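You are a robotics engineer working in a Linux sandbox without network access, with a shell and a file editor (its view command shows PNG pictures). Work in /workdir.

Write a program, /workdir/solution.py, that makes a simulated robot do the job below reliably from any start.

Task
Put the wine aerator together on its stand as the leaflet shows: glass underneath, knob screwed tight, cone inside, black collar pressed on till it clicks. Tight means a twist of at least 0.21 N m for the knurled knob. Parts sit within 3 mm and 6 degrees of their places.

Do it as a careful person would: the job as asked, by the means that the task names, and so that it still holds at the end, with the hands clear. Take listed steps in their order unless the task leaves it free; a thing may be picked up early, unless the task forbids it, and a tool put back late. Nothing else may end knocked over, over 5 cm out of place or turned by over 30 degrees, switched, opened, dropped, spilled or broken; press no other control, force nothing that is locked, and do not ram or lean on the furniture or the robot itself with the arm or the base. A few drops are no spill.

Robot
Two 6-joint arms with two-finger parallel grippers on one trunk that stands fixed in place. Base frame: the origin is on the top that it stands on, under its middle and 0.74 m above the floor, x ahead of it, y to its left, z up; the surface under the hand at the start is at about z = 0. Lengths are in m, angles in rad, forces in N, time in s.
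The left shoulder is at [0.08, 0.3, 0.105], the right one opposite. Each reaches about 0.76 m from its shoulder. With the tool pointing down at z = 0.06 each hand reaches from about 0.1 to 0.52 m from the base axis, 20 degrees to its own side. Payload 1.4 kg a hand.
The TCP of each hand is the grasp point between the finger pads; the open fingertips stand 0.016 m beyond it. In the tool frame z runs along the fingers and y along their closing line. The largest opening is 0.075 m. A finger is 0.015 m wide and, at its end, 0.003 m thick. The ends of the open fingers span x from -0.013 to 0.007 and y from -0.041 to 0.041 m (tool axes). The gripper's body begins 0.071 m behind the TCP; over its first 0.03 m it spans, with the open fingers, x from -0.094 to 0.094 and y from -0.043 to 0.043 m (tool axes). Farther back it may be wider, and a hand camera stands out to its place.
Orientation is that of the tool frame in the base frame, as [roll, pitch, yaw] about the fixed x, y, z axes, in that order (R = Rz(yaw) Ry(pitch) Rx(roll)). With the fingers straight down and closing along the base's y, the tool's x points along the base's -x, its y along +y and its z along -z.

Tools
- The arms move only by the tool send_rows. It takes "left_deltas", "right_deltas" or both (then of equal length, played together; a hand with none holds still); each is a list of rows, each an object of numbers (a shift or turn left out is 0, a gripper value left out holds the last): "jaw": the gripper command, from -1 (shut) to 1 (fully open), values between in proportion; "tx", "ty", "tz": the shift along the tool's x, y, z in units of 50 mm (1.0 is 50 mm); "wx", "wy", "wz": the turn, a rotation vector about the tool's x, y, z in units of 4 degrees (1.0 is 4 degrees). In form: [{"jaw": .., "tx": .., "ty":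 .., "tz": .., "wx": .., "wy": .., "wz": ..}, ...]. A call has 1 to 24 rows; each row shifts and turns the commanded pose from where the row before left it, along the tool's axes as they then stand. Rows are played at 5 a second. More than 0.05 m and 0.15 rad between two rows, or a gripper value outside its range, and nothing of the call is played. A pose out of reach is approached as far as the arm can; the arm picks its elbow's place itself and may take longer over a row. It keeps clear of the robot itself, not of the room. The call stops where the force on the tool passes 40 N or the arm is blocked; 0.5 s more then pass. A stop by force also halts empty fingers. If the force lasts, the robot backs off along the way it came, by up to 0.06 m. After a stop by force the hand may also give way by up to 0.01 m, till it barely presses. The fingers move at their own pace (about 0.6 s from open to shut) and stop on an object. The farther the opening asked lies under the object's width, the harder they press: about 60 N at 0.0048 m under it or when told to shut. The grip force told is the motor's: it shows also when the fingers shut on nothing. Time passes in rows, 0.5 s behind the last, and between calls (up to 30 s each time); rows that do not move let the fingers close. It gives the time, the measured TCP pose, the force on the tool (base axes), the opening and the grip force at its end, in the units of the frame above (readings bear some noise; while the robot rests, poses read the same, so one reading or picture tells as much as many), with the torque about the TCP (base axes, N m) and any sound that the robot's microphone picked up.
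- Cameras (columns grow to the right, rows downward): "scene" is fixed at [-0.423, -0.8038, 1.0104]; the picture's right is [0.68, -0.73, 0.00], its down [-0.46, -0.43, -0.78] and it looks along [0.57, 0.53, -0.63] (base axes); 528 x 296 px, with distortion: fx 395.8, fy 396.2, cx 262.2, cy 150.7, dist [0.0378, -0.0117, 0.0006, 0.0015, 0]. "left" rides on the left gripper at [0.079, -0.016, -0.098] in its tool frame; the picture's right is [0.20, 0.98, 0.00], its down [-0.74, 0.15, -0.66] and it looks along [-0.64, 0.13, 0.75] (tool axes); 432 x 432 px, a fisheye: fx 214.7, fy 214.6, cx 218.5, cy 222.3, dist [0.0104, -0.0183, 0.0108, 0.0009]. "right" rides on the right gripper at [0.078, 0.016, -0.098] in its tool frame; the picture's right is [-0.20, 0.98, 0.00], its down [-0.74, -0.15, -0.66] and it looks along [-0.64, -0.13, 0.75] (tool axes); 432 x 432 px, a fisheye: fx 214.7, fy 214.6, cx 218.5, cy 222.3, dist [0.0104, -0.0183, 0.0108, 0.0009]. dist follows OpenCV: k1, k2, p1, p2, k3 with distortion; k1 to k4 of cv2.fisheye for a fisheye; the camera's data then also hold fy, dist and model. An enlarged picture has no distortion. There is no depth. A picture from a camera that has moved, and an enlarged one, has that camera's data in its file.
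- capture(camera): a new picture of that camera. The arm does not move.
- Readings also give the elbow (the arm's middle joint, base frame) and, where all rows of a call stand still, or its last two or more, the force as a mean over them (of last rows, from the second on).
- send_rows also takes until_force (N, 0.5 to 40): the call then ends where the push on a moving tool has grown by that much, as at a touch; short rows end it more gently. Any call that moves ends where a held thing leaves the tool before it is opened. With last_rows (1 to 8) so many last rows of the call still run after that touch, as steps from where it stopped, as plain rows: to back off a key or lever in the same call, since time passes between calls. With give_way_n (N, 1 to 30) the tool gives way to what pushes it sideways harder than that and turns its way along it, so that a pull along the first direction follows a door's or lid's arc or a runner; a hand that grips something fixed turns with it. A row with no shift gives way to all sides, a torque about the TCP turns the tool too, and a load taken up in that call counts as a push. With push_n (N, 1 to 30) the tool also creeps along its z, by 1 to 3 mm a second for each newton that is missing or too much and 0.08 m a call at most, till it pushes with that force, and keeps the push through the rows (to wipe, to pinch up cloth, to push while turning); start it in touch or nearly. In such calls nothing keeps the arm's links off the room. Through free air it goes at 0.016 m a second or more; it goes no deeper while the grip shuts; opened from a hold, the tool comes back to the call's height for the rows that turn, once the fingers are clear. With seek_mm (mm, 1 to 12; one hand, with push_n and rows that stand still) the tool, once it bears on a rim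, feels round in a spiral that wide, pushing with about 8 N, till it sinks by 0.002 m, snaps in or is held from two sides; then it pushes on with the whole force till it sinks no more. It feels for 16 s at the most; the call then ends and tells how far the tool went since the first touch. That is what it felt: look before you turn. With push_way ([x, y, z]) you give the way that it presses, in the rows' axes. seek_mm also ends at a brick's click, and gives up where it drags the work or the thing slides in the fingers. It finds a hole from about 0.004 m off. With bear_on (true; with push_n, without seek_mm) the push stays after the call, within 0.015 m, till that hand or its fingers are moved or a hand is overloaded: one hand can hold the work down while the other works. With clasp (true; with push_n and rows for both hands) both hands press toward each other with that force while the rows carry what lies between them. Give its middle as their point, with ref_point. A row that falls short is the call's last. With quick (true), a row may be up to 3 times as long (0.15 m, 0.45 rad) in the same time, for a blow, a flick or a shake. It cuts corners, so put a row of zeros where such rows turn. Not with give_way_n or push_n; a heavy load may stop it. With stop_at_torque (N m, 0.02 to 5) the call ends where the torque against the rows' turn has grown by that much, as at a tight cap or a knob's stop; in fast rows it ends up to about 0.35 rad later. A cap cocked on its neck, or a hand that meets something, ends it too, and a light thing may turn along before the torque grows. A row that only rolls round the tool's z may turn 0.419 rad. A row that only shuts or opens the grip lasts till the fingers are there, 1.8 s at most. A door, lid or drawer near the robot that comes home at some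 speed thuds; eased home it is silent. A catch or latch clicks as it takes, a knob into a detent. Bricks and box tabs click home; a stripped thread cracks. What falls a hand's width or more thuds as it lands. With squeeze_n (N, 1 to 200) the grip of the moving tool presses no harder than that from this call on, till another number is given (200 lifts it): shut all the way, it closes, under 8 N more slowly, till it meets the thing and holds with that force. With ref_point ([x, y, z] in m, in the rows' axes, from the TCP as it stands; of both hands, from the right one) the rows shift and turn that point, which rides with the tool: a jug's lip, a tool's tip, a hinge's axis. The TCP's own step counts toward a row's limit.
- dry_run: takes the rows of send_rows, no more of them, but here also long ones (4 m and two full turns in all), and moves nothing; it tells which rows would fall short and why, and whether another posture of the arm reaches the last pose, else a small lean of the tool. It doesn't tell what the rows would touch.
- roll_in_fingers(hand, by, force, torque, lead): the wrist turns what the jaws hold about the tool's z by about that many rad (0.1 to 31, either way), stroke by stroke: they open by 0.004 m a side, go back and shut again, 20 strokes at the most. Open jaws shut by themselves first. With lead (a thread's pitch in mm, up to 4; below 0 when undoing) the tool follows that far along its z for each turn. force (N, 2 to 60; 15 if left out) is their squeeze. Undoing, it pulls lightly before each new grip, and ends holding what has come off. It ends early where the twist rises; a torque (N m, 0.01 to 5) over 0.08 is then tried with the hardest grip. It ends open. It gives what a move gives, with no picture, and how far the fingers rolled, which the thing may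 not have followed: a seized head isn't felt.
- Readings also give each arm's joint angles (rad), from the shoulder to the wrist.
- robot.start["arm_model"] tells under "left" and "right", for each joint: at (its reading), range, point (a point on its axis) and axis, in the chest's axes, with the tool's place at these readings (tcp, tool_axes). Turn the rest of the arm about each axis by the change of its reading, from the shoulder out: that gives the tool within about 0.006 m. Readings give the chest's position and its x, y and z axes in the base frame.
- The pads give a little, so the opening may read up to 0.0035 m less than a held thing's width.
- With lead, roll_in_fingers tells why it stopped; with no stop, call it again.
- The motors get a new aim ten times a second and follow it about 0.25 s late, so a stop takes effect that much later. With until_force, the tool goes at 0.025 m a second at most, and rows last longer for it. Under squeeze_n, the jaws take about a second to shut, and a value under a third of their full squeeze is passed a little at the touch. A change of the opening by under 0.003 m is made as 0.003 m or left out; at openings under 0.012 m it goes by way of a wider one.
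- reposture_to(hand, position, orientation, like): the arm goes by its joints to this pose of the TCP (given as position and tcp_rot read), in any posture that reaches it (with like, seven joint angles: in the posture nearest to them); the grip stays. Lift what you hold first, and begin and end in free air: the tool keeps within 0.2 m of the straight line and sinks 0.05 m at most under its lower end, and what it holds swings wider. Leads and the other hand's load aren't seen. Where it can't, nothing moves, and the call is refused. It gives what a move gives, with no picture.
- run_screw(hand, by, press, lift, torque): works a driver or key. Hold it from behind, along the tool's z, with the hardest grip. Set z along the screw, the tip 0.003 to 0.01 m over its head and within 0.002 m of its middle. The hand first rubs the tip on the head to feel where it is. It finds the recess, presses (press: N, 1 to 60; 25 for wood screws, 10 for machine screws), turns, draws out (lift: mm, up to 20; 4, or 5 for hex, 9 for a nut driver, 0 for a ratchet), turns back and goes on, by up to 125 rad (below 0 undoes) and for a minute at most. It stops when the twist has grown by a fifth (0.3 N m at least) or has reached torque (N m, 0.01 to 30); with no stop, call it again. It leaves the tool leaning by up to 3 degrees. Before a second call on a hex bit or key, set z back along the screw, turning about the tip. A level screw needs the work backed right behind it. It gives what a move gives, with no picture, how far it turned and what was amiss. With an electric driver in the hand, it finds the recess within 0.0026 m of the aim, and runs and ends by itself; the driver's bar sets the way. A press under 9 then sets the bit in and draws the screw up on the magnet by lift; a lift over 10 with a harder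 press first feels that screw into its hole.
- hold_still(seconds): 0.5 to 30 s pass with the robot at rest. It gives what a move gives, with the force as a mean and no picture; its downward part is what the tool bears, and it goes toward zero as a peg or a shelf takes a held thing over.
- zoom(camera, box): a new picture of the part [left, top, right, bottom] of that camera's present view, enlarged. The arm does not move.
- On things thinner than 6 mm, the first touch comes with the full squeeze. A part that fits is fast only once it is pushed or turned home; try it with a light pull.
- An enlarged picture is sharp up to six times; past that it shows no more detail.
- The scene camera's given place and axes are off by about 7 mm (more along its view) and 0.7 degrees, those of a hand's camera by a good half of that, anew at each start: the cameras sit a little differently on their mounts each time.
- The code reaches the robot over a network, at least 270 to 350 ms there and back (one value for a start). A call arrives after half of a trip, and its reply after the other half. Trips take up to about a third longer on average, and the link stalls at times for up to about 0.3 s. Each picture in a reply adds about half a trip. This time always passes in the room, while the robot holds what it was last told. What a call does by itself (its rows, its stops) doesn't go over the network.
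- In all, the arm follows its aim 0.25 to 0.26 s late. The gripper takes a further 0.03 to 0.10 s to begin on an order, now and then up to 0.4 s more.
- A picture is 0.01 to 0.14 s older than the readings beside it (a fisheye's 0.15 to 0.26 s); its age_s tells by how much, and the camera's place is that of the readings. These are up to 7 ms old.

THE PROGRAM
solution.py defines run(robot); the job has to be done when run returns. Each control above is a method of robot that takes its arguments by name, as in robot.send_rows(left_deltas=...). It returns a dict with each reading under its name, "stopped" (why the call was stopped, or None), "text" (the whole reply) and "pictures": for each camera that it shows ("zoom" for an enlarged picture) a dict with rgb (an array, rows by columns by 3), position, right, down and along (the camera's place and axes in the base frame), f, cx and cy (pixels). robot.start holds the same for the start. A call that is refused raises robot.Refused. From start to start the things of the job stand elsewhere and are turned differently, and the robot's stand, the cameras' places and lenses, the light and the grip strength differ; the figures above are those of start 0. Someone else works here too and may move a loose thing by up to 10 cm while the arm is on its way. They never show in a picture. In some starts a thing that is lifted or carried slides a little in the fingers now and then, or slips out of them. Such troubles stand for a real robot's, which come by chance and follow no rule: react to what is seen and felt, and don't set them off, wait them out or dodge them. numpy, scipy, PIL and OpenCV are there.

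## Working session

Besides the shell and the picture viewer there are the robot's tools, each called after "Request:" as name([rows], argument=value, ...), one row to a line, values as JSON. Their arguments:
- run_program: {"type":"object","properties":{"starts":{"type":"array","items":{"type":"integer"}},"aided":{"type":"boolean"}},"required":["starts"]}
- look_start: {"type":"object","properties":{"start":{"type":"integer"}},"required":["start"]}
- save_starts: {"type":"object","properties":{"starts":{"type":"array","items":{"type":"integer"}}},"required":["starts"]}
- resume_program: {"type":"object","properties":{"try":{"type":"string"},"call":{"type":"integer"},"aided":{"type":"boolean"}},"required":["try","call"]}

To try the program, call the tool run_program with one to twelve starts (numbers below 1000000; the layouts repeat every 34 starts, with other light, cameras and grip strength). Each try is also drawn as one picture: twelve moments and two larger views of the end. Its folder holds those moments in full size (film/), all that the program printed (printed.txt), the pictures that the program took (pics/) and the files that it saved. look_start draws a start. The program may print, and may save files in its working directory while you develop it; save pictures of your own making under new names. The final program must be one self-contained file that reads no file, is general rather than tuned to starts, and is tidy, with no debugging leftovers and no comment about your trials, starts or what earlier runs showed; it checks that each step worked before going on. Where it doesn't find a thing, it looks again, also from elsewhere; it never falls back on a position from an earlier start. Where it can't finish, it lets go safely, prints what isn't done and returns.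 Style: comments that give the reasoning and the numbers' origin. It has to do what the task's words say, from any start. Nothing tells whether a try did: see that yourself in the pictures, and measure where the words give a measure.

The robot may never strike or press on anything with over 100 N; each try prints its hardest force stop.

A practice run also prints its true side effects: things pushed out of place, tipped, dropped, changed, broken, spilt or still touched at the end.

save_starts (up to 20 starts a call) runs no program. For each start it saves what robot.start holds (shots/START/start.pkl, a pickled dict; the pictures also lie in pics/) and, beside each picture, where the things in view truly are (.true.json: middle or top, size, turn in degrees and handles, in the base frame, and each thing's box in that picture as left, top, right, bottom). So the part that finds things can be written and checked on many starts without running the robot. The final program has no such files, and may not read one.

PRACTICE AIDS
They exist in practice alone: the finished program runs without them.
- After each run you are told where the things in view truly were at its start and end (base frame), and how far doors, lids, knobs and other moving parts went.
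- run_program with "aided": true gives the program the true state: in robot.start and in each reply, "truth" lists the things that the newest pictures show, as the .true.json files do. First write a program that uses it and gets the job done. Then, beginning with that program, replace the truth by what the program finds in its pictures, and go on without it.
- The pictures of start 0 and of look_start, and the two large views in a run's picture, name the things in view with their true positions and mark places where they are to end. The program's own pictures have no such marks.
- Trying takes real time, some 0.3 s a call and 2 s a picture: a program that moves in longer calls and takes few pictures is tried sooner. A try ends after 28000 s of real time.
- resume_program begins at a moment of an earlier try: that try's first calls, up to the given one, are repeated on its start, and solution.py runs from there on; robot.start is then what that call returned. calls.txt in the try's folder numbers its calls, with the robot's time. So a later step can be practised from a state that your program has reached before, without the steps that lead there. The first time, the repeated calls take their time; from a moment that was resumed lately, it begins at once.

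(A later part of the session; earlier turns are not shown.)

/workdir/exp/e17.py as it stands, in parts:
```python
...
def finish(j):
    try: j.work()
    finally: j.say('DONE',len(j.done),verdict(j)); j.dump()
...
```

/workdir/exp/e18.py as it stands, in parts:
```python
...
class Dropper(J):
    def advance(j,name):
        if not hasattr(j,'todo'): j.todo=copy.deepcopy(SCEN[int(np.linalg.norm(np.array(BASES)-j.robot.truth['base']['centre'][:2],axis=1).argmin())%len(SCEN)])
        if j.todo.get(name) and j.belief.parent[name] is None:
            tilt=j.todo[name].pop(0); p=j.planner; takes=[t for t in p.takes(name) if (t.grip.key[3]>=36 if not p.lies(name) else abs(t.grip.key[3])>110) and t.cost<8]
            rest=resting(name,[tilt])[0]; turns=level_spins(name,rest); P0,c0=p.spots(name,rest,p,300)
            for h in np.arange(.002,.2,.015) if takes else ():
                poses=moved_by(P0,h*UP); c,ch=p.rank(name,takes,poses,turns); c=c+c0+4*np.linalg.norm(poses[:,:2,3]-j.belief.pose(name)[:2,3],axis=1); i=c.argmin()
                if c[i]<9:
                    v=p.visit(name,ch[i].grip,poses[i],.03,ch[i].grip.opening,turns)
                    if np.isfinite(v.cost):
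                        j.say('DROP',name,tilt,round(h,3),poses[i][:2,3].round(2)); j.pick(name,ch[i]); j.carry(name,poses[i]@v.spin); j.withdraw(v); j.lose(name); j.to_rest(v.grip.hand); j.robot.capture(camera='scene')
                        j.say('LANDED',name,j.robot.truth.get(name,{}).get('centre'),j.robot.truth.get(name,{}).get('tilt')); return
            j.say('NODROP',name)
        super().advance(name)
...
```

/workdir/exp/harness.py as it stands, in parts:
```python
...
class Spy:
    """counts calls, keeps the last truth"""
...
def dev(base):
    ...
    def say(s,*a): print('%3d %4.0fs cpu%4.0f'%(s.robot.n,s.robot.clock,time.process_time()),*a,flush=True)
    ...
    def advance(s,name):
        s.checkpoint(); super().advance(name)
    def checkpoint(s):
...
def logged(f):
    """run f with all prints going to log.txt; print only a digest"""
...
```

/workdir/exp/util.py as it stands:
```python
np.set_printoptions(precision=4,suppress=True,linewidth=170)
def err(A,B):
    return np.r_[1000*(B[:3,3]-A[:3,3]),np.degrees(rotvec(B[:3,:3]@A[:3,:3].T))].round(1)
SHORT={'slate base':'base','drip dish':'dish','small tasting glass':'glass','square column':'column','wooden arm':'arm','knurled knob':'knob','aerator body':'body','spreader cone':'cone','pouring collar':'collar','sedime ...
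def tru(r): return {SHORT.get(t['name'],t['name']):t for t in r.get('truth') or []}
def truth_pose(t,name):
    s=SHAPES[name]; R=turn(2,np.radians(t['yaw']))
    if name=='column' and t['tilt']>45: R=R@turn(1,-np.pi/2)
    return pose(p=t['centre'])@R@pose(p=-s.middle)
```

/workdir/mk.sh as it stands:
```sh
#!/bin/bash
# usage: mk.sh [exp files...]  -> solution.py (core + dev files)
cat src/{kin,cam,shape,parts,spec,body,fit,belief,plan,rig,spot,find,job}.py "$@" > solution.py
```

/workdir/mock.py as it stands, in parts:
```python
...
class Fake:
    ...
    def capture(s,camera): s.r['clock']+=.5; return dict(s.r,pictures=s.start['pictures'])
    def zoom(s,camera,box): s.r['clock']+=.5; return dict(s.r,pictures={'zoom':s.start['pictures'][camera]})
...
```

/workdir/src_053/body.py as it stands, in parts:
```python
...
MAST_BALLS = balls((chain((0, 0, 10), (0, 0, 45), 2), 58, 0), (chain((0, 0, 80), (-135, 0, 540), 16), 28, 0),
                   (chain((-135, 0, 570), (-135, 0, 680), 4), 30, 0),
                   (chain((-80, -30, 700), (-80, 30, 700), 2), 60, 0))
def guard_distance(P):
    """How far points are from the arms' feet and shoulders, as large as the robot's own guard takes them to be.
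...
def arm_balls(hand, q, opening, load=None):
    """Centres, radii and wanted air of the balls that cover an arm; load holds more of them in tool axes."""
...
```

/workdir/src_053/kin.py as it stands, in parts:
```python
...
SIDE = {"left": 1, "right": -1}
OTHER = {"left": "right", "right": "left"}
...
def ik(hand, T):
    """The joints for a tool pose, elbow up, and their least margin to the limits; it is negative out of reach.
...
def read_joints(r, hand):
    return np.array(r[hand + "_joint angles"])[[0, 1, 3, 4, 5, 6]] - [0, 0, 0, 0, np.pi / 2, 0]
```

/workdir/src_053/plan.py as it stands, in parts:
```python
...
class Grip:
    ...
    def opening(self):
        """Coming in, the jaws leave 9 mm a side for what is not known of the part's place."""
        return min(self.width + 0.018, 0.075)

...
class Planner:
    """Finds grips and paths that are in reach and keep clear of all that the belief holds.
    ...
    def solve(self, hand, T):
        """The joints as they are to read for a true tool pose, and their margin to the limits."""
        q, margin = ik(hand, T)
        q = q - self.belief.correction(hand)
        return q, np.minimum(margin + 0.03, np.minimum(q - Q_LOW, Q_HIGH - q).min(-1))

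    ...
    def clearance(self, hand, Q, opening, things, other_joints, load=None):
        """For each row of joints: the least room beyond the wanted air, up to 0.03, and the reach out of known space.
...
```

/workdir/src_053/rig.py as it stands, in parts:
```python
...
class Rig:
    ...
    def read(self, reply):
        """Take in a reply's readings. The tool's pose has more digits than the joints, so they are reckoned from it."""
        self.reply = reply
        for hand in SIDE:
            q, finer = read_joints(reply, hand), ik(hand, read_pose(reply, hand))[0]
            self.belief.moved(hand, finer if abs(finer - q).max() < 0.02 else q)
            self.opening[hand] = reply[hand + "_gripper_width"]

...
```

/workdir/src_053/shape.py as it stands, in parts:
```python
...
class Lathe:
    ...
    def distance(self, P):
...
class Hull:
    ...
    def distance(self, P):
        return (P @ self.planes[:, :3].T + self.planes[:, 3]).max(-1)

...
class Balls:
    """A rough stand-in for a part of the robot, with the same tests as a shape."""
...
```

```bash
cd /workdir && cat > exp/e19.py <<'E'
class J19(J):
    def travel(j,hand,q):
        try: super().travel(hand,q)
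        except Trouble as t:
            if 'free path' in str(t):
                j.say('NOPATH',hand,j.belief.joints[hand].round(2),q.round(2),j.belief.joints[OTHER[hand]].round(2),list(j.lost)); j.checkpoint()
            raise
def run(robot):
    def f():
        j=dev(J19)(Spy(robot)); j.robot.job=j
        class Stop(BaseException): pass
        def adv(name): raise Stop
        j.advance=adv
        try: finish(j)
        except Stop: pass
    logged(f)
E
./mk.sh exp/util.py exp/harness.py exp/e17.py exp/e19.py; cat runs/053_start183/calls.txt | awk '$4=="send_rows"{printf "%s:%s ", $1,$2}' | head -c 3000
```

```text
76:68.2 77:69.3 78:75.0 79:77.9 121:116.1 122:121.8 123:123.7 159:157.3 160:160.7 161:161.8 162:167.5 163:169.8 165:174.9 167:180.2 169:184.6 171:189.4 172:190.9 173:196.2 174:197.9 175:202.0 177:207.2 179:212.4 181:216.7 183:221.5 184:222.6 185:227.9 186:229.6 187:233.7 189:238.8 191:244.1 193:248.9 194:250.5 195:255.8 196:257.5 197:261.6 199:266.7 201:272.0 203:276.4 205:281.2 206:282.3 207:287.7 208:289.4 209:293.5 211:298.6 213:303.9 215:308.8 216:309.8 217:315.1 218:316.8 219:320.8 221:326.0 223:331.4 225:335.7 227:340.5 228:341.6 229:346.8 230:348.6 231:352.6 233:357.8 235:363.1 237:367.5 239:372.3 240:373.9 241:379.2 242:380.9 243:384.9 245:390.1 247:395.4 249:400.2 250:401.8 251:407.1 252:415.1 253:420.8 254:424.5 255:425.6 256:432.4 257:438.1 258:443.8 259:444.8 261:449.8 263:455.1 265:457.8 266:462.7 268:469.3 269:475.0 270:477.0 272:481.9 273:486.8 274:490.7 275:491.9 276:497.2 278:499.4 279:504.1 281:509.2 283:514.5 285:518.9 287:521.6 288:526.4 290:533.0 291:537.0 293:541.9 297:548.5 301:555.4 303:559.9 305:564.5 306:565.7 307:571.0 309:573.5 310:579.2 311:580.5 313:585.5 315:590.8 317:595.2 319:599.7 321:602.9 322:607.8 324:614.2 325:615.7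 327:620.7 332:627.8 335:632.9 338:638.8 340:643.8 342:648.1 345:653.2 348:658.2 350:660.3 351:665.6 353:672.7 354:675.9 355:677.2 356:682.9 357:688.4 359:693.4 361:698.6 363:700.5 364:705.4 366:711.9 367:717.5 368:719.0 370:723.5 374:729.7 378:735.6 382:741.3 384:746.6 386:752.2 388:757.7 390:762.7 392:767.0 393:768.3 394:773.2 396:776.6 397:782.3 398:788.0 399:789.6 401:794.8 403:800.2 405:802.3 406:807.2 408:813.8 409:818.9 411:823.8 416:830.9 420:837.3 424:844.0 426:849.2 428:853.5 429:854.8 430:860.1 432:867.2 433:870.3 434:871.4 435:877.2 436:881.6 438:886.7 440:892.1 442:896.4 444:900.6 446:903.1 447:908.0 449:914.6 450:917.8 452:922.7 457:929.7 460:934.9 463:941.3 465:945.7 466:947.0 467:952.2 469:955.3 470:959.4 472:964.5 474:969.8 476:974.1 478:978.3 480:980.2 482:986.6 483:988.0 485:992.4 486:994.4 487:1000.1 488:1003.0 489:1004.2 491:1010.8 492:1014.1 494:1017.0 495:1022.7 496:1025.6 497:1026.8 499:1033.5 500:1036.8 502:1039.6 503:1045.3 504:1048.1 505:1049.4 507:1056.0 508:1059.3 510:1062.1 511:1067.8 512:1070.7 513:1071.9 515:1078.5 516:1081.8 518:1086.2 519:1088.3 520:1093.9 521:1096.8 522:1098.1 524:1104.7 525:1108.0 527:1112.3 528:1114.2 529:1119.8 530:1122.7 531:1124.0 533:1130.5 534:1133.8 536:1138.2 537:1140.3 538:1146.0 539:1148.8 540:1150.1 542:1156.7 543:1160.0 545:1163.0 546:1168.7 547:1171.6 548:1172.8 550:1179.4 551:1182.7 553:1187.0 554:1189.3 555:1195.0 556:1197.8 557:1199.5 559:1206.1 560:1209.4 562:1213.8 563:1215.8 564:1221.5 565:1224.4 566:1225.7 568:1232.3 569:1235.6 571:1240.0 572:1242.0 573:1247.9 574:1250.8 575:1252.1 577:1258.7 578:1262.0 580:1266.3 581:1268.2 582:1273.9 583:1276.8 584:1278.0 586:1284.6 587:1287.8 589:1292.2 590:1294.1 591:1299.8 592:1302.7 593:1303.9 595:1310.6 596:1313.8 598:1316.6 599:1322.2 600:1325.1 601:1326.4 603:1333.0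 604:1336.3 606:134
```

Request:
run_program(starts=[178], aided=true)

```text
start 178: the program ran to its end; ended at 93 s after 100 calls; force stops 0; side effects: none; picture: runs/054_start178/film.png
truly, at the start (base frame, m): slate base middle [0.275, 0.017, 0.03], turned -70.0 degrees; drip dish middle [0.432, 0.452, 0.009], turned 110.0 degrees; small tasting glass middle [0.443, 0.008, 0.037], turned -134.0 degrees; square column middle [0.257, 0.333, 0.01], turned 98.0 degrees; wooden arm middle [0.435, 0.271, 0.008], turned 109.0 degrees; aerator body middle [0.515, -0.095, 0.043], turned 114.0 degrees; spreader cone middle [0.173, -0.236, 0.023], turned 130.0 degrees; sediment sieve middle [0.427, -0.236, 0.012], turned 26.0 degrees; knurled knob middle [0.467, 0.163, 0.011], turned 73.0 degrees; pouring collar middle [0.418, -0.13, 0.022], turned 119.0 degrees; wine aerator leaflet middle [0.621, 0.397, 0.133], turned -93.0 degrees
truly, at the end (base frame, m): slate base middle [0.275, 0.017, 0.03], turned -70.0 degrees; drip dish middle [0.432, 0.452, 0.009], turned 110.0 degrees; small tasting glass middle [0.443, 0.008, 0.037], turned -134.0 degrees; square column middle [0.257, 0.333, 0.01], turned 98.0 degrees; wooden arm middle [0.435, 0.271, 0.008], turned 109.0 degrees; aerator body middle [0.515, -0.095, 0.043], turned 114.0 degrees; spreader cone middle [0.173, -0.236, 0.023], turned 130.0 degrees; sediment sieve middle [0.427, -0.236, 0.012], turned 26.0 degrees; knurled knob middle [0.467, 0.163, 0.011], turned 73.0 degrees; pouring collar middle [0.418, -0.13, 0.022], turned 119.0 degrees
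 97   65s cpu  28 FOUND leaflet None [ 7.  3. -1.] tilt 0/0
100   65s cpu  32 DONE 0 ['dish 494.2mm 0deg', 'glass 444.2mm 0deg', 'column 283.5mm 90deg', 'arm 335.3mm 0deg', 'knob 284.8mm 0de
```

View /workdir/runs/053_start183/film.png

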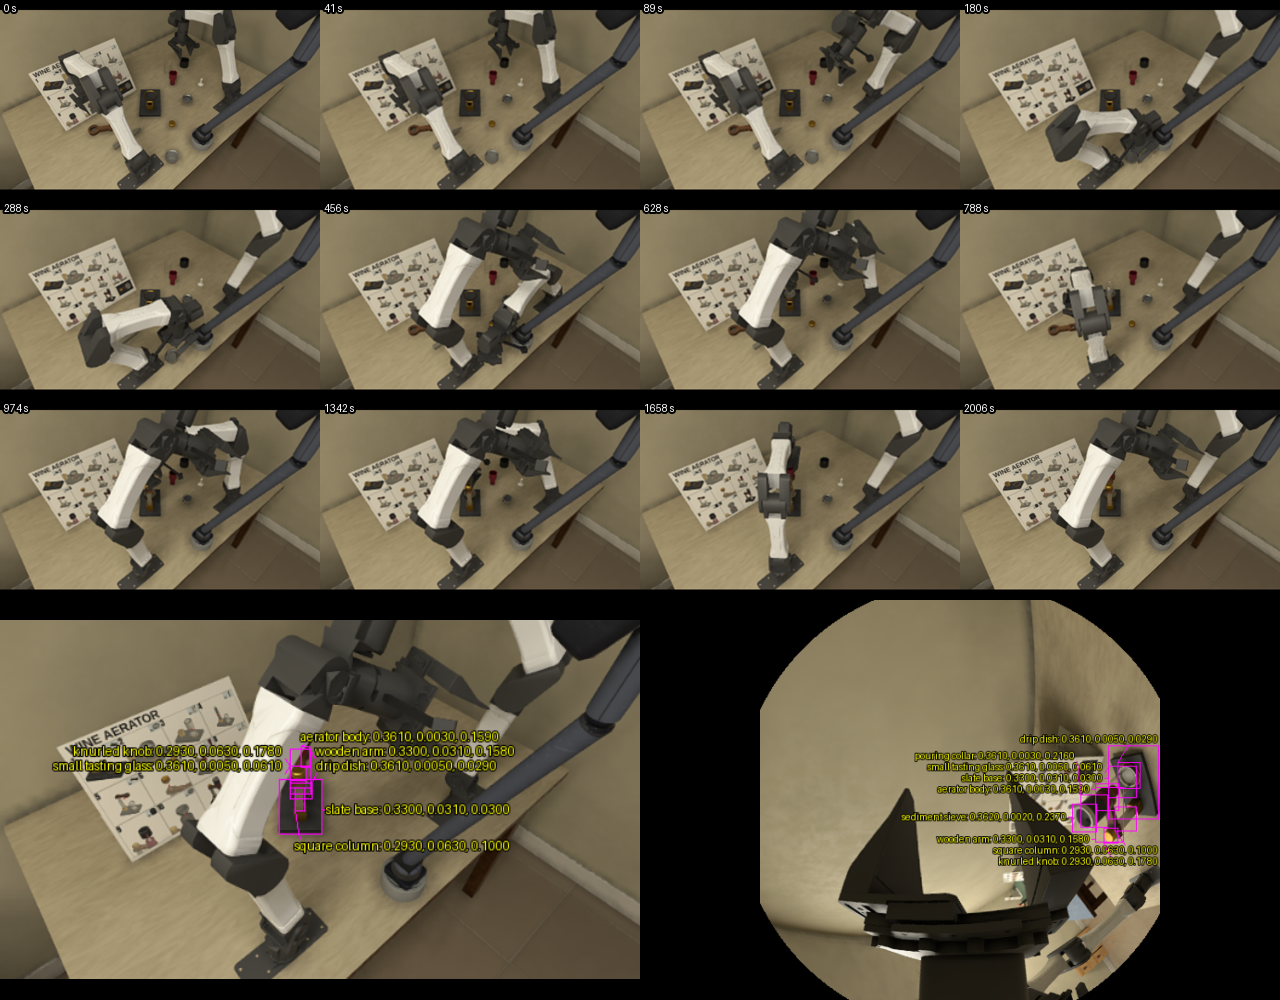

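```bash
cd /workdir && grep -v -e '  fit' -e sighted runs/054_start178/log.txt | cut -c1-200; ls runs/054_start178 | grep ck; ls runs/053_start183/film; awk '$1>=159 && $1<=256' runs/053_start183/calls.txt | awk '{printf "%s:%s:%s ", $1,$2,substr($4,1,4)}'
```

```text
  2    0s cpu   1 scan scene ['base', 'dish', 'glass', 'column', 'arm', 'knob', 'body', 'cone', 'collar', 'sieve', 'leaflet']
 44    0s cpu  14 scan left ['column', 'arm']
 54    0s cpu  17 scan right ['column']
 68   65s cpu  20 scan scene ['column']
 97   65s cpu  28 FOUND base None [-4.  2.  1.] tilt 0/0
 97   65s cpu  28 FOUND dish None [-7.  1. -1.] tilt 0/0
 97   65s cpu  28 FOUND glass None [-4.  3.  0.] tilt 0/0
 97   65s cpu  28 FOUND column None [-5.  1.  0.] tilt 90/90
 97   65s cpu  28 FOUND arm None [5. 4. 0.] tilt 0/0
 97   65s cpu  28 FOUND knob None [-5.  3.  0.] tilt 0/0
 97   65s cpu  28 FOUND body None [-5.  3. -0.] tilt 0/0
 97   65s cpu  28 FOUND cone None [-2.  2. -1.] tilt 0/0
 97   65s cpu  28 FOUND collar None [-4.  3.  0.] tilt 0/0
 97   65s cpu  28 FOUND sieve None [-3.  5. -0.] tilt 0/0
 97   65s cpu  28 FOUND leaflet None [ 7.  3. -1.] tilt 0/0
100   65s cpu  32 DONE 0 ['dish 494.2mm 0deg', 'glass 444.2mm 0deg', 'column 283.5mm 90deg', 'arm 335.3mm 0deg', 'knob 284.8mm 0deg', 'body 265.1mm 0deg', 'cone 373.8mm 0deg', 'collar 129.3mm 0deg', '
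00_0s.png
01_41s.png
02_89s.png
03_180s.png
04_288s.png
05_456s.png
06_628s.png
07_788s.png
08_974s.png
09_1342s.png
10_1658s.png
11_2006s.png
159:157.3:send 160:160.7:send 161:161.8:send 162:167.5:send 163:169.8:send 164:170.1:zoom 165:174.9:send 166:175.3:zoom 167:180.2:send 168:180.6:zoom 169:184.6:send 170:184.9:zoom 171:189.4:send 172:190.9:send 173:196.2:send 174:197.9:send 175:202.0:send 176:202.4:zoom 177:207.2:send 178:207.5:zoom 179:212.4:send 180:212.8:zoom 181:216.7:send 182:217.1:zoom 183:221.5:send 184:222.6:send 185:227.9:send 186:229.6:send 187:233.7:send 188:234.0:zoom 189:238.8:send 190:239.2:zoom 191:244.1:send 192:244.5:zoom 193:248.9:send 194:250.5:send 195:255.8:send 196:257.5:send 197:261.6:send 198:262.0:zoom 199:266.7:send 200:267.1:zoom 201:272.0:send 202:272.4:zoom 203:276.4:send 204:276.8:zoom 205:281.2:send 206:282.3:send 207:287.7:send 208:289.4:send 209:293.5:send 210:293.8:zoom 211:298.6:send 212:299.0:zoom 213:303.9:send 214:304.3:zoom 215:308.8:send 216:309.8:send 217:315.1:send 218:316.8:send 219:320.8:send 220:321.2:zoom 221:326.0:send 222:326.4:zoom 223:331.4:send 224:331.8:zoom 225:335.7:send 226:336.1:zoom 227:340.5:send 228:341.6:send 229:346.8:send 230:348.6:send 231:352.6:send 232:353.0:zoom 233:357.8:send 234:358.2:zoom 235:363.1:send 236:363.5:zoom 237:367.5:send 238:367.9:zoom 239:372.3:send 240:373.9:send 241:379.2:send 242:380.9:send 243:384.9:send 244:385.3:zoom 245:390.1:send 246:390.4:zoom 247:395.4:send 248:395.8:zoom 249:400.2:send 250:401.8:send 251:407.1:send 252:415.1:send 253:420.8:send 254:424.5:send 255:425.6:send 256:432.4:send 
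```

```bash
cd /workdir && cat > exp/e19.py <<'E'
class J19(J):
    def travel(j,hand,q,*a):
        try: super().travel(hand,q,*a)
        except Trouble as t:
            if 'free path' in str(t):
                j.say('NOPATH',hand,j.belief.joints[hand].round(2),q.round(2),j.belief.joints[OTHER[hand]].round(2),list(j.lost))
            raise
    def ease(j,hand,T,*a,**k):
        q,m=j.planner.solve(hand,T)
        try: super().ease(hand,T,*a,**k)
        finally:
            j.say('ease',hand,'goal',q.round(3),'m %.2f'%m,'got-goal',(j.belief.joints[hand]-q).round(3),'aim-goal',(ik(hand,j.aim[hand])[0]-q).round(3),j.reply[hand+'_wrist_force'],j.reply[hand+'_wrist_torque'],
              'room',j.planner.clearance(hand,q[None],j.opening[hand],{},j.belief.joints[OTHER[hand]])[0].round(4))
def run(robot):
    def f():
        j=dev(J19)(Spy(robot)); j.robot.job=j
        class Stop(BaseException): pass
        old=j.advance; n=[0]
        def adv(name):
            n[0]+=1
            if j.done or n[0]>4: raise Stop
            old(name)
        j.advance=adv
        try: finish(j)
        except Stop: pass
    logged(f)
E
./mk.sh exp/util.py exp/harness.py exp/e17.py exp/e19.py
```

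```text
(no output)
```

Request:
run_program(starts=[178,183], aided=true)

```text
start 178: the program ran to its end; ended at 93 s after 100 calls; force stops 0; side effects: none; picture: runs/055_start178/film.png
truly, at the start (base frame, m): slate base middle [0.275, 0.017, 0.03], turned -70.0 degrees; drip dish middle [0.432, 0.452, 0.009], turned 110.0 degrees; small tasting glass middle [0.443, 0.008, 0.037], turned -134.0 degrees; square column middle [0.257, 0.333, 0.01], turned 98.0 degrees; wooden arm middle [0.435, 0.271, 0.008], turned 109.0 degrees; aerator body middle [0.515, -0.095, 0.043], turned 114.0 degrees; spreader cone middle [0.173, -0.236, 0.023], turned 130.0 degrees; sediment sieve middle [0.427, -0.236, 0.012], turned 26.0 degrees; knurled knob middle [0.467, 0.163, 0.011], turned 73.0 degrees; pouring collar middle [0.418, -0.13, 0.022], turned 119.0 degrees; wine aerator leaflet middle [0.621, 0.397, 0.133], turned -93.0 degrees
truly, at the end (base frame, m): slate base middle [0.275, 0.017, 0.03], turned -70.0 degrees; drip dish middle [0.432, 0.452, 0.009], turned 110.0 degrees; small tasting glass middle [0.443, 0.008, 0.037], turned -134.0 degrees; square column middle [0.257, 0.333, 0.01], turned 98.0 degrees; wooden arm middle [0.435, 0.271, 0.008], turned 109.0 degrees; aerator body middle [0.515, -0.095, 0.043], turned 114.0 degrees; spreader cone middle [0.173, -0.236, 0.023], turned 130.0 degrees; sediment sieve middle [0.427, -0.236, 0.012], turned 26.0 degrees; knurled knob middle [0.467, 0.163, 0.011], turned 73.0 degrees; pouring collar middle [0.418, -0.13, 0.022], turned 119.0 degrees
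    ~~~~~~~~~~~^^^^^^^^^^^^^^^^^^^^^^^^^^^^^^^^^^^^
AttributeError: Can't get local object 'run.<locals>.f.<locals>.adv'

start 183: the program ran to its end; ended at 162 s after 179 calls; force stops 0; side effects: none; picture: runs/055_start183/film.png
truly, at the start (base frame, m): slate base middle [0.331, 0.032, 0.03], turned -40.0 degrees; drip dish middle [0.029, 0.157, 0.009], turned 104.0 degrees; small tasting glass middle [0.46, -0.213, 0.037], turned -37.0 degrees; square column middle [0.231, 0.246, 0.01], turned 91.0 degrees; wooden arm middle [0.352, 0.31, 0.008], turned 60.0 degrees; aerator body middle [0.365, -0.165, 0.043], turned 52.0 degrees; spreader cone middle [0.253, -0.286, 0.023], turned -70.0 degrees; sediment sieve middle [0.214, -0.133, 0.012], turned 96.0 degrees; knurled knob middle [0.152, 0.039, 0.011], turned -129.0 degrees; pouring collar middle [0.442, -0.34, 0.022], turned 36.0 degrees; wine aerator leaflet middle [0.555, 0.239, 0.133], turned -89.0 degrees
truly, at the end (base frame, m): slate base middle [0.331, 0.032, 0.03], turned -40.0 degrees; drip dish middle [0.029, 0.157, 0.009], turned 104.0 degrees; small tasting glass middle [0.46, -0.213, 0.037], turned -37.0 degrees; square column middle [0.231, 0.246, 0.01], turned 91.0 degrees; wooden arm middle [0.352, 0.31, 0.008], turned 60.0 degrees; aerator body middle [0.365, -0.165, 0.043], turned 52.0 degrees; spreader cone middle [0.253, -0.286, 0.023], turned -70.0 degrees; sediment sieve middle [0.214, -0.133, 0.012], turned 96.0 degrees; knurled knob middle [0.152, 0.039, 0.011], turned -129.0 degrees; pouring collar middle [0.442, -0.34, 0.022], turned 36.0 degrees; wine aerator leaflet middle [0.555, 0.239, 0.133], turned -89.0 degrees
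    ~~~~~~~~~~~^^^^^^^^^^^^^^^^^^^^^^^^^^^^^^^^^^^^
AttributeError: Can't get local object 'run.<locals>.f.<locals>.adv'
```

```bash
cd /workdir && python - <<'E'
s=open('exp/e19.py').read()
s=s[:s.index('def run(robot)')]+'''    def advance(j,name):
        j.nadv=getattr(j,'nadv',0)+1
        if j.done or j.nadv>4: raise Stop
        super().advance(name)
class Stop(BaseException): pass
def run(robot):
    def f():
        j=dev(J19)(Spy(robot)); j.robot.job=j
        try: finish(j)
        except Stop: pass
    logged(f)
'''
open('exp/e19.py','w').write(s)
E
./mk.sh exp/util.py exp/harness.py exp/e17.py exp/e19.py
```

```text
(no output)
```

Request:
run_program(starts=[178,183], aided=true)

```text
start 178: the program ran to its end; ended at 114 s after 100 calls; force stops 0; side effects: none; picture: runs/056_start178/film.png
truly, at the start (base frame, m): slate base middle [0.275, 0.017, 0.03], turned -70.0 degrees; drip dish middle [0.432, 0.452, 0.009], turned 110.0 degrees; small tasting glass middle [0.443, 0.008, 0.037], turned -134.0 degrees; square column middle [0.257, 0.333, 0.01], turned 98.0 degrees; wooden arm middle [0.435, 0.271, 0.008], turned 109.0 degrees; aerator body middle [0.515, -0.095, 0.043], turned 114.0 degrees; spreader cone middle [0.173, -0.236, 0.023], turned 130.0 degrees; sediment sieve middle [0.427, -0.236, 0.012], turned 26.0 degrees; knurled knob middle [0.467, 0.163, 0.011], turned 73.0 degrees; pouring collar middle [0.418, -0.13, 0.022], turned 119.0 degrees; wine aerator leaflet middle [0.621, 0.397, 0.133], turned -93.0 degrees
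truly, at the end (base frame, m): slate base middle [0.275, 0.017, 0.03], turned -70.0 degrees; drip dish middle [0.432, 0.452, 0.009], turned 110.0 degrees; small tasting glass middle [0.443, 0.008, 0.037], turned -134.0 degrees; square column middle [0.257, 0.333, 0.01], turned 98.0 degrees; wooden arm middle [0.435, 0.271, 0.008], turned 109.0 degrees; aerator body middle [0.515, -0.095, 0.043], turned 114.0 degrees; spreader cone middle [0.173, -0.236, 0.023], turned 130.0 degrees; sediment sieve middle [0.427, -0.236, 0.012], turned 26.0 degrees; knurled knob middle [0.467, 0.163, 0.011], turned 73.0 degrees; pouring collar middle [0.418, -0.13, 0.022], turned 119.0 degrees
Trouble: the right arm finds no free path.
Trouble: the right arm finds no free path.
Trouble: the right arm finds no free path.
Trouble: the right arm finds no free path.
100   65s cpu  53 DONE 0 ['dish 494.2mm 0deg', 'glass 444.2mm 0deg', 'column 283.5mm 90deg', 'arm 335.3mm 0deg', 'knob 284.8mm 0de

start 183: the program ran to its end; ended at 241 s after 209 calls; force stops 0; side effects: none; picture: runs/056_start183/film.png
truly, at the start (base frame, m): slate base middle [0.331, 0.032, 0.03], turned -40.0 degrees; drip dish middle [0.029, 0.157, 0.009], turned 104.0 degrees; small tasting glass middle [0.46, -0.213, 0.037], turned -37.0 degrees; square column middle [0.231, 0.246, 0.01], turned 91.0 degrees; wooden arm middle [0.352, 0.31, 0.008], turned 60.0 degrees; aerator body middle [0.365, -0.165, 0.043], turned 52.0 degrees; spreader cone middle [0.253, -0.286, 0.023], turned -70.0 degrees; sediment sieve middle [0.214, -0.133, 0.012], turned 96.0 degrees; knurled knob middle [0.152, 0.039, 0.011], turned -129.0 degrees; pouring collar middle [0.442, -0.34, 0.022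], turned 36.0 degrees; wine aerator leaflet middle [0.555, 0.239, 0.133], turned -89.0 degrees
truly, at the end (base frame, m): slate base middle [0.331, 0.032, 0.03], turned -40.0 degrees; drip dish middle [0.362, 0.006, 0.029], turned 130.0 degrees; small tasting glass middle [0.46, -0.213, 0.037], turned -37.0 degrees; square column middle [0.231, 0.246, 0.01], turned 91.0 degrees; wooden arm middle [0.352, 0.31, 0.008], turned 60.0 degrees; aerator body middle [0.365, -0.165, 0.043], turned 52.0 degrees; spreader cone middle [0.253, -0.286, 0.023], turned -70.0 degrees; sediment sieve middle [0.214, -0.133, 0.012], turned 96.0 degrees; knurled knob middle [0.152, 0.039, 0.011], turned -129.0 degrees; pouring collar middle [0.442, -0.34, 0.022], turned 36.0 degrees; wine aerator leaflet middle [0.555, 0.239, 0.133], turned -89.0 degrees
206  238s cpu  51 seated? dish [0.6 0.1 0.1] [ 0.1 -0.1 -0. ]
209  238s cpu  51 DONE 1 ['glass 241.2mm 0deg', 'column 211.9mm 90deg', 'arm 316.3mm 0deg', 'knob 219.1mm 0deg', 'body 207.0mm 0de
```

```bash
cd /workdir && grep -e NOPATH -e plan runs/056_start178/log.txt | cut -c1-220; grep -v -e '  fit' -e sighted -e FOUND runs/056_start183/log.txt | cut -c1-260 | head -40; cat src/body.py
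```

```text
 97   65s cpu  32 plan dish 1.1 left False
 97   65s cpu  37 NOPATH right [ 0.01  0.45  1.28  1.43 -0.01  0.01] [ 1.57 -0.15  0.85  1.3   0.    1.5 ] [ 1.31  0.1   1.31  1.45  0.   -0.  ] []
 97   65s cpu  37 plan dish 2.1 left False
 97   65s cpu  43 NOPATH right [ 0.01  0.45  1.28  1.43 -0.01  0.01] [ 1.57 -0.15  0.85  1.3   0.    1.5 ] [ 1.31  0.1   1.31  1.45  0.   -0.  ] []
 97   65s cpu  43 plan dish 2.7 left False
 97   65s cpu  48 NOPATH right [ 0.01  0.45  1.28  1.43 -0.01  0.01] [ 1.57 -0.15  0.85  1.3   0.    1.5 ] [ 1.31  0.1   1.31  1.45  0.   -0.  ] []
 97   65s cpu  48 plan dish 3.1 left False
 97   65s cpu  53 NOPATH right [ 0.01  0.45  1.28  1.43 -0.01  0.01] [ 1.57 -0.15  0.85  1.3   0.    1.5 ] [ 1.31  0.1   1.31  1.45  0.   -0.  ] []
  2    0s cpu   1 scan scene ['base', 'dish', 'glass', 'column', 'arm', 'knob', 'body', 'cone', 'collar', 'sieve', 'leaflet']
 47    0s cpu  13 scan left ['glass', 'column', 'arm']
 61    0s cpu  17 scan right ['glass', 'column', 'arm']
 77   72s cpu  21 scan scene ['glass', 'column', 'arm']
109   72s cpu  28 scan left ['glass', 'column']
126  118s cpu  32 scan scene ['glass', 'column']
157  118s cpu  37 scan right ['glass', 'column']
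176  118s cpu  47 plan dish 2.0 left False
183  184s cpu  47 ease left goal [ 1.874 -0.478  2.377  1.007  0.116  0.47 ] m 0.50 got-goal [ 0.     0.001  0.002 -0.002  0.003 -0.001] aim-goal [ 0.     0.     0.001 -0.001  0.001 -0.   ] [0.9, 0.5, -1.2] [0.02, 0.02, -0.03] room [0.0094]
185  190s cpu  47 ease left goal [ 1.857 -0.41   2.508  0.808  0.114  0.452] m 0.54 got-goal [0.    0.004 0.    0.001 0.003 0.   ] aim-goal [0.    0.002 0.    0.    0.001 0.   ] [0.1, 0.6, 0.0] [0.02, 0.02, -0.03] room [0.005]
188  197s cpu  48 ease left goal [ 1.856 -0.441  2.405  0.947  0.115  0.454] m 0.56 got-goal [ 0.     0.003  0.005 -0.002  0.001  0.005] aim-goal [ 0.     0.002  0.004 -0.002  0.001  0.004] [-1.2, -0.5, -1.5] [-0.01, 0.02, 0.05] room [0.0137]
193  214s cpu  48 ease left goal [ 0.818  0.646  1.172  1.139  0.023 -0.079] m 0.37 got-goal [ 0.     0.001 -0.007  0.004 -0.001  0.   ] aim-goal [ 0.     0.    -0.003  0.002 -0.     0.   ] [-2.7, 3.6, -1.2] [-0.05, 0.01, -0.01] room [0.03]
197  220s cpu  49 ease left goal [ 0.822  0.64   1.23   1.088  0.024 -0.072] m 0.42 got-goal [ 0.001  0.005 -0.005  0.003 -0.    -0.   ] aim-goal [ 0.     0.002 -0.002  0.001 -0.    -0.   ] [3.5, -3.4, -0.6] [0.01, 0.04, 0.01] room [0.03]
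200  220s cpu  50 line up dish [-0.5 -0.1  1.8] [-0.1 -0.2 -0.1]
201  227s cpu  50 ease left goal [ 0.825  0.643  1.26   1.055  0.025 -0.071] m 0.46 got-goal [-0.001  0.001 -0.004  0.003 -0.002 -0.002] aim-goal [-0.  0. -0.  0. -0. -0.] [-0.9, 1.1, -0.5] [0.01, 0.04, -0.01] room [0.0266]
202  227s cpu  51 down dish 0.0 0 [ 0.6 -0.6  1.3] [-0.3 -0.1 -0.2]
203  231s cpu  51 ease left goal [ 0.824  0.644  1.256  1.059  0.023 -0.074] m 0.45 got-goal [ 0.002 -0.001  0.004 -0.005  0.004  0.002] aim-goal [ 0. -0. -0.  0. -0.  0.] [2.4, -3.3, -0.9] [-0.01, 0.02, 0.0] room [0.0273]
205  238s cpu  51 ease left goal [ 0.819  0.588  1.054  1.315  0.025 -0.076] m 0.20 got-goal [-0.002 -0.002  0.004 -0.003 -0.001 -0.002] aim-goal [-0.001 -0.001  0.002 -0.001 -0.    -0.001] [-1.5, 3.2, -1.7] [-0.03, -0.06, 0.01] room [0.03]
206  238s cpu  51 seated? dish [0.6 0.1 0.1] [ 0.1 -0.1 -0. ]
206  238s cpu  51 seated? dish [0.6 0.1 0.1] [ 0.1 -0.1 -0. ]
209  238s cpu  51 DONE 1 ['glass 241.2mm 0deg', 'column 211.9mm 90deg', 'arm 316.3mm 0deg', 'knob 219.1mm 0deg', 'body 207.0mm 0deg', 'cone 173.3mm 0deg', 'collar 206.5mm 0deg', 'sieve 309.6mm 0deg']


# ======================================================================================================================
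# The robot's body
# ======================================================================================================================

def chain(a, b, n):
    """n points from a to b, which are given in mm."""
    return np.linspace(a, b, n) / 1000


# The gripper in tool axes, in mm, by the task's figures and as the cameras show it. A finger's y counts from its inner
# face; it has a wedge for the tip and one for the root.
TIP = [(5.4, 0, 16), (6.8, 2.4, 16), (-4.3, 0, 16), (-4.3, 2.4, 16),
       (7.2, 0.4, -15), (8, 7.3, -15), (-30.7, 0.8, -15), (-30.7, 5, -15)]
ROOT = TIP[4:] + [(7, 2.9, -50), (7.7, 22.3, -50), (-62, 2, -41), (-62, 12, -45), (-92, 2, -48), (-92, 22, -66),
                  (7, 22, -66), (7, 2, -66), (-92, 2, -66)]
FINGER_EDGES = [((5.4, -0.1, 16), (7.2, 0.4, -15)), ((7.2, 0.4, -15), (7, 2.9, -50)),
                ((6.8, 2.4, 16), (7.4, 4.6, 0)), ((7.4, 4.6, 0), (8, 7.3, -15)),
                ((8, 7.3, -15), (7.7, 22.3, -50)), ((-4.3, -0.4, 16), (-42, 1.3, -28.2)),
                ((5.4, -0.1, 16), (6.8, 2.4, 16)), ((5.4, -0.1, 16), (-4.3, -0.4, 16))]
PALM = [(x, y, z) for x in (-94, 7) for y in (-43, 43) for z in (-66, -101)]
# The hand cameras as they are meant to sit: the mean of the places and axes that the robot gives for them.
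MOUNT = {"left": pose(rot([-0.5997, -0.488, 1.3037]), [0.0786, -0.0163, -0.0973]),
         "right": pose(rot([-0.515, -0.6325, 1.6898]), [0.0787, 0.0163, -0.0985])}
# N m/rad: a joint's torque over how far it lags its command. The wrist's three are about ten times softer.
STIFFNESS = np.array([80, 80, 80, 10, 10, 7])


@functools.lru_cache(64)
def gripper(opening_mm, clear=False):
    def placed(points, side):
        return (np.array(points) + [0, opening_mm / 2, 0]) * [1, side, 1]

    tips = [Hull(placed(TIP, side), placed(FINGER_EDGES, side)) for side in (1, -1)]
    return Shape(*tips, *[Hull(placed(ROOT, side)) for side in (1, -1)], Hull(PALM), clear=clear)


def balls(*groups):
    """Rows of x, y, z, radius, and the air that is to be left round the ball; the last two are given in mm."""
    return np.vstack([np.c_[points, np.full(len(points), r / 1000), np.full(len(points), air / 1000)]
                      for points, r, air in groups])


# For keeping clear, balls cover the robot as the cameras show it. The farther from the fingertips, whose place the
# hand's camera watches, the more air they get.
FINGER_BALLS = balls((chain((4.5, 1.5, 14.5), (-3, 1.5, 14.5), 2), 1.8, 1.5),
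                     (chain((4.5, 2.5, 7), (4, 4, -15), 4), 3.3, 1.5), (chain((-8, 2, 7), (-27, 3, -15), 4), 2.8, 1.5),
                     (chain((1, 7, -26), (-2, 12, -55), 3), 9, 3), (chain((-35, 5, -28), (-83, 12, -57), 5), 9, 4),
                     (chain((-25, 10, -45), (-55, 12, -57), 2), 12, 3))
HAND_BALLS = balls(*[(chain((-8, y, -83), (-78, y, -83), 4), 20, 6) for y in (-27, 0, 27)],
                   (chain((-44, 0, -110), (-44, 0, -200), 4), 35, 10), (chain((0, 0, -118), (55, 0, -112), 3), 16, 6))
CAMERA_BALL = {hand: balls((chain((83, -20 * s, -108), (0, 0, 0), 1), 20, 8)) for hand, s in SIDE.items()}
UPPER_BALLS = balls((chain((0, 0, 90), (0, 0, 264), 5), 42, 15))
FORE_BALLS = balls((chain((-60, 0, 40), (-60, 0, 245), 6), 36, 15))
WRIST_BALLS = balls((chain((-50, 0, 74), (0, 0, 74), 2), 36, 12))
FOOT_BALLS = {hand: balls((chain((60, 300 * s, 15), (60, 300 * s, 55), 2), 45, 0),
                          (chain((80, 300 * s, 105), (0, 0, 0), 1), 52, 0)) for hand, s in SIDE.items()}
MAST_BALLS = balls((chain((0, 0, 10), (0, 0, 45), 2), 58, 0), (chain((0, 0, 80), (-135, 0, 540), 16), 28, 0),
                   (chain((-135, 0, 570), (-135, 0, 680), 4), 30, 0),
                   (chain((-80, -30, 700), (-80, 30, 700), 2), 60, 0))


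def guard_distance(P):
    """How far points are from the arms' feet and shoulders, as large as the robot's own guard takes them to be.

    The box and the ball are where dry_run begins to refuse."""
    P = np.stack([P[..., 0], abs(P[..., 1]) - 0.3, P[..., 2]], -1)
    foot = np.linalg.norm(np.maximum(abs(P - [0.055, 0, 0]) - [0.045, 0.11, 0.064], 0), axis=-1)
    return np.minimum(foot, np.linalg.norm(P - [0.08, 0, 0.105], axis=-1) - 0.066)


def arm_balls(hand, q, opening, load=None):
    """Centres, radii and wanted air of the balls that cover an arm; load holds more of them in tool axes."""
    a, b, c, _, e = links(hand, q)
    finger = FINGER_BALLS + [0, opening / 2, 0, 0, 0]
    tool = np.vstack([finger, finger * [1, -1, 1, 1, 1], HAND_BALLS, CAMERA_BALL[hand]]
                     + ([] if load is None else [load]))
    groups = ((a, UPPER_BALLS), (b, FORE_BALLS), (c, WRIST_BALLS), (e, tool))
    table = np.vstack([g for _, g in groups])
    return np.concatenate([apply(T, g[:, :3]) for T, g in groups], -2), table[:, 3], table[:, 4]
```

View /workdir/runs/053_start183/film/04_288s.png

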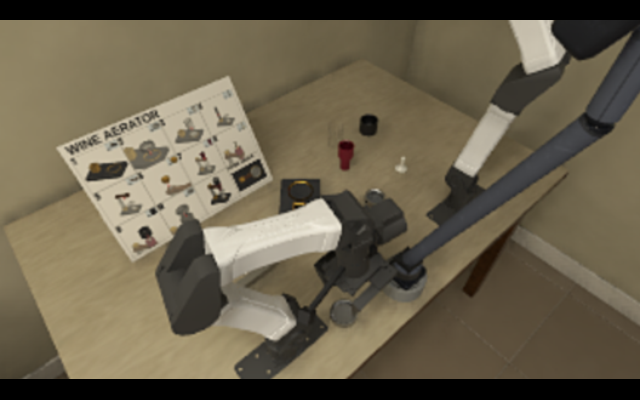

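```bash
cd /workdir && cat > exp/e20.py <<'E'
def run(robot):
    print(robot.start['text'][:1500])
    q=read_joints(robot.start,'left'); print('q',q.round(3))
    p=Planner(type('B',(),dict(joints={h:read_joints(robot.start,h) for h in SIDE},correction=lambda s,h:np.zeros(6)))())
    print(p.clearance('left',q[None],0.075,{},read_joints(robot.start,'right')))
    P,r,a=arm_balls('left',q,0.075)
    d=Balls(MAST_BALLS[:,:3],MAST_BALLS[:,3]).distance(P)-r; print('mast',d.min(),d.argmin(),P[d.argmin()])
    d=guard_distance(P)[13:]-r[13:]; print('guard',d.min(),d.argmin()+13,P[13+d.argmin()],len(P))
    print('table',(P[:,2]-r).min())
    robot.capture(camera='scene'); robot.capture(camera='left'); robot.capture(camera='right')
    robot.zoom(camera='scene',box=[210,160,380,290])
E
./mk.sh exp/util.py exp/e20.py
```

```text
(no output)
```

Request:
resume_program(try="053_start183", call=171, aided=true)

```text
start 183: the program ran to its end; ended at 192 s after 4 calls; force stops 0; side effects: none; picture: runs/057_start183/film.png
truly, at the start (base frame, m): slate base middle [0.331, 0.032, 0.03], turned -40.0 degrees; drip dish middle [0.029, 0.157, 0.009], turned 104.0 degrees; small tasting glass middle [0.46, -0.213, 0.037], turned -37.0 degrees; square column middle [0.231, 0.246, 0.01], turned 91.0 degrees; wooden arm middle [0.352, 0.31, 0.008], turned 60.0 degrees; aerator body middle [0.365, -0.165, 0.043], turned 52.0 degrees; spreader cone middle [0.253, -0.286, 0.023], turned -70.0 degrees; sediment sieve middle [0.214, -0.133, 0.012], turned 96.0 degrees; knurled knob middle [0.152, 0.039, 0.011], turned -129.0 degrees; pouring collar middle [0.442, -0.34, 0.022], turned 36.0 degrees; wine aerator leaflet middle [0.555, 0.239, 0.133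], turned -89.0 degrees
truly, at the end (base frame, m): slate base middle [0.331, 0.032, 0.03], turned -40.0 degrees; drip dish middle [0.029, 0.157, 0.009], turned 104.0 degrees; small tasting glass middle [0.46, -0.213, 0.037], turned -37.0 degrees; square column middle [0.231, 0.246, 0.01], turned 91.0 degrees; wooden arm middle [0.352, 0.31, 0.008], turned 60.0 degrees; aerator body middle [0.365, -0.165, 0.043], turned 52.0 degrees; spreader cone middle [0.253, -0.286, 0.023], turned -70.0 degrees; sediment sieve middle [0.214, -0.133, 0.012], turned 96.0 degrees; knurled knob middle [0.152, 0.039, 0.011], turned -129.0 degrees; pouring collar middle [0.442, -0.34, 0.022], turned 36.0 degrees
clock: 189.4
left_position: [0.0049, 0.1311, 0.0353]
left_tcp_rot: [-3.121, 0.27, 1.597]
left_wrist_force: [0.3, 0.8, 0.5]
left_wrist_torque: [0.0, 0.06, -0.01]
left_gripper_width: 0.0749
left_grasp_force: 0.1
left_joint angles: [1.871, -0.421, 0.0, 2.501, 0.798, 1.635, 0.314]
left_elbow: [0.086, 0.3839, 0.3458]
right_position: [0.3696, -0.2619, 0.4905]
right_tcp_rot: [-1.997, 0.065, -1.337]
right_wrist_force: [-1.1, 0.2, -3.5]
right_wrist_torque: [-0.01, -0.06, 0.03]
right_gripper_width: 0.0749
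right_grasp_force: 0.1
right_joint angles: [0.265, -0.152, 0.0, 0.848, 1.3, 1.573, -1.499]
right_elbow: [0.0409, -0.3051, 0.3662]
left joints allow a turn about the tool's z of: [0.0, -1.222]
chest position: [-0.0001, -0.0, 0.105]
chest axes: [[1.0, 0.0, 0.0], [0.0, 1.0, 0.0], [0.0, 0.0, 1.0]]
stops so far: 1
stopped in row 13 (left hand): the arm was blocked; the commanded pose is now the measured one
q [ 1.871 -0.421  2.501  0.798  0.064  0.314]
(array([0.0139]), array([0.0032]))
mast 0.029876380229922523 56 [-0.0191  0.0778  0.1371]
guard 0.02779757831790002 72 [-0.0156  0.2397  0.118 ] 73
table 0.017868252508465143
```

Request:
resume_program(try="053_start183", call=169, aided=true)

```text
start 183: the program ran to its end; ended at 187 s after 4 calls; force stops 0; side effects: none; picture: runs/058_start183/film.png
truly, at the start (base frame, m): slate base middle [0.331, 0.032, 0.03], turned -40.0 degrees; drip dish middle [0.029, 0.157, 0.009], turned 104.0 degrees; small tasting glass middle [0.46, -0.213, 0.037], turned -37.0 degrees; square column middle [0.231, 0.246, 0.01], turned 91.0 degrees; wooden arm middle [0.352, 0.31, 0.008], turned 60.0 degrees; aerator body middle [0.365, -0.165, 0.043], turned 52.0 degrees; spreader cone middle [0.253, -0.286, 0.023], turned -70.0 degrees; sediment sieve middle [0.214, -0.133, 0.012], turned 96.0 degrees; knurled knob middle [0.152, 0.039, 0.011], turned -129.0 degrees; pouring collar middle [0.442, -0.34, 0.022], turned 36.0 degrees; wine aerator leaflet middle [0.555, 0.239, 0.133], turned -89.0 degrees
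truly, at the end (base frame, m): slate base middle [0.331, 0.032, 0.03], turned -40.0 degrees; drip dish middle [0.029, 0.157, 0.009], turned 104.0 degrees; small tasting glass middle [0.46, -0.213, 0.037], turned -37.0 degrees; square column middle [0.231, 0.246, 0.01], turned 91.0 degrees; wooden arm middle [0.352, 0.31, 0.008], turned 60.0 degrees; aerator body middle [0.365, -0.165, 0.043], turned 52.0 degrees; spreader cone middle [0.253, -0.286, 0.023], turned -70.0 degrees; sediment sieve middle [0.214, -0.133, 0.012], turned 96.0 degrees; knurled knob middle [0.152, 0.039, 0.011], turned -129.0 degrees; pouring collar middle [0.442, -0.34, 0.022], turned 36.0 degrees
clock: 184.6
left_position: [0.0079, 0.1318, 0.0339]
left_tcp_rot: [-3.136, 0.262, 1.588]
left_wrist_force: [-2.2, -0.7, 2.2]
left_wrist_torque: [0.49, -0.21, 0.27]
left_gripper_width: 0.0749
left_grasp_force: 0.1
left_joint angles: [1.868, -0.412, 0.0, 2.501, 0.801, 1.646, 0.304]
left_elbow: [0.085, 0.3819, 0.3468]
right_position: [0.3696, -0.2619, 0.4902]
right_tcp_rot: [-1.997, 0.065, -1.337]
right_wrist_force: [-0.8, 0.3, -2.0]
right_wrist_torque: [-0.02, -0.05, 0.03]
right_gripper_width: 0.0749
right_grasp_force: 0.1
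right_joint angles: [0.265, -0.152, 0.0, 0.85, 1.299, 1.573, -1.499]
right_elbow: [0.0409, -0.3051, 0.3662]
left joints allow a turn about the tool's z of: [0.0, -0.873]
chest position: [-0.0001, -0.0, 0.105]
chest axes: [[1.0, 0.0, 0.0], [0.0, 1.0, 0.0], [0.0, 0.0, 1.0]]
q [ 1.868 -0.412  2.501  0.801  0.075  0.304]
(array([0.0127]), array([0.0032]))
mast 0.02871587381607394 11 [-0.0055  0.0861  0.2185]
guard 0.02587957088172076 72 [-0.0134  0.2397  0.1171] 73
table 0.017013064497111433
```

Request:
resume_program(try="053_start183", call=167, aided=true)

```text
start 183: the program ran to its end; ended at 183 s after 4 calls; force stops 0; side effects: none; picture: runs/059_start183/film.png
truly, at the start (base frame, m): slate base middle [0.331, 0.032, 0.03], turned -40.0 degrees; drip dish middle [0.029, 0.157, 0.009], turned 104.0 degrees; small tasting glass middle [0.46, -0.213, 0.037], turned -37.0 degrees; square column middle [0.231, 0.246, 0.01], turned 91.0 degrees; wooden arm middle [0.352, 0.31, 0.008], turned 60.0 degrees; aerator body middle [0.365, -0.165, 0.043], turned 52.0 degrees; spreader cone middle [0.253, -0.286, 0.023], turned -70.0 degrees; sediment sieve middle [0.214, -0.133, 0.012], turned 96.0 degrees; knurled knob middle [0.152, 0.039, 0.011], turned -129.0 degrees; pouring collar middle [0.442, -0.34, 0.022], turned 36.0 degrees; wine aerator leaflet middle [0.555, 0.239, 0.133], turned -89.0 degrees
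truly, at the end (base frame, m): slate base middle [0.331, 0.032, 0.03], turned -40.0 degrees; drip dish middle [0.029, 0.157, 0.009], turned 104.0 degrees; small tasting glass middle [0.46, -0.213, 0.037], turned -37.0 degrees; square column middle [0.231, 0.246, 0.01], turned 91.0 degrees; wooden arm middle [0.352, 0.31, 0.008], turned 60.0 degrees; aerator body middle [0.365, -0.165, 0.043], turned 52.0 degrees; spreader cone middle [0.253, -0.286, 0.023], turned -70.0 degrees; sediment sieve middle [0.214, -0.133, 0.012], turned 96.0 degrees; knurled knob middle [0.152, 0.039, 0.011], turned -129.0 degrees; pouring collar middle [0.442, -0.34, 0.022], turned 36.0 degrees
clock: 180.2
left_position: [0.0075, 0.1319, 0.0342]
left_tcp_rot: [-3.14, 0.265, 1.583]
left_wrist_force: [-0.8, 0.6, 1.6]
left_wrist_torque: [0.16, -0.05, 0.07]
left_gripper_width: 0.0749
left_grasp_force: 0.1
left_joint angles: [1.874, -0.414, 0.0, 2.501, 0.801, 1.651, 0.307]
left_elbow: [0.086, 0.3819, 0.3468]
right_position: [0.3697, -0.2619, 0.4901]
right_tcp_rot: [-1.999, 0.065, -1.337]
right_wrist_force: [-0.9, 0.3, -2.2]
right_wrist_torque: [-0.02, -0.05, 0.03]
right_gripper_width: 0.0749
right_grasp_force: 0.1
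right_joint angles: [0.265, -0.152, 0.0, 0.85, 1.299, 1.573, -1.499]
right_elbow: [0.0409, -0.3051, 0.3662]
left joints allow a turn about the tool's z of: [0.0, -1.222]
chest position: [-0.0001, -0.0, 0.105]
chest axes: [[1.0, 0.0, 0.0], [0.0, 1.0, 0.0], [0.0, 0.0, 1.0]]
q [ 1.874 -0.414  2.501  0.801  0.08   0.307]
(array([0.013]), array([0.0032]))
mast 0.028966560493564115 11 [-0.0067  0.0867  0.2189]
guard 0.026115130506132987 72 [-0.0139  0.2399  0.1169] 73
table 0.017447211853553458
```

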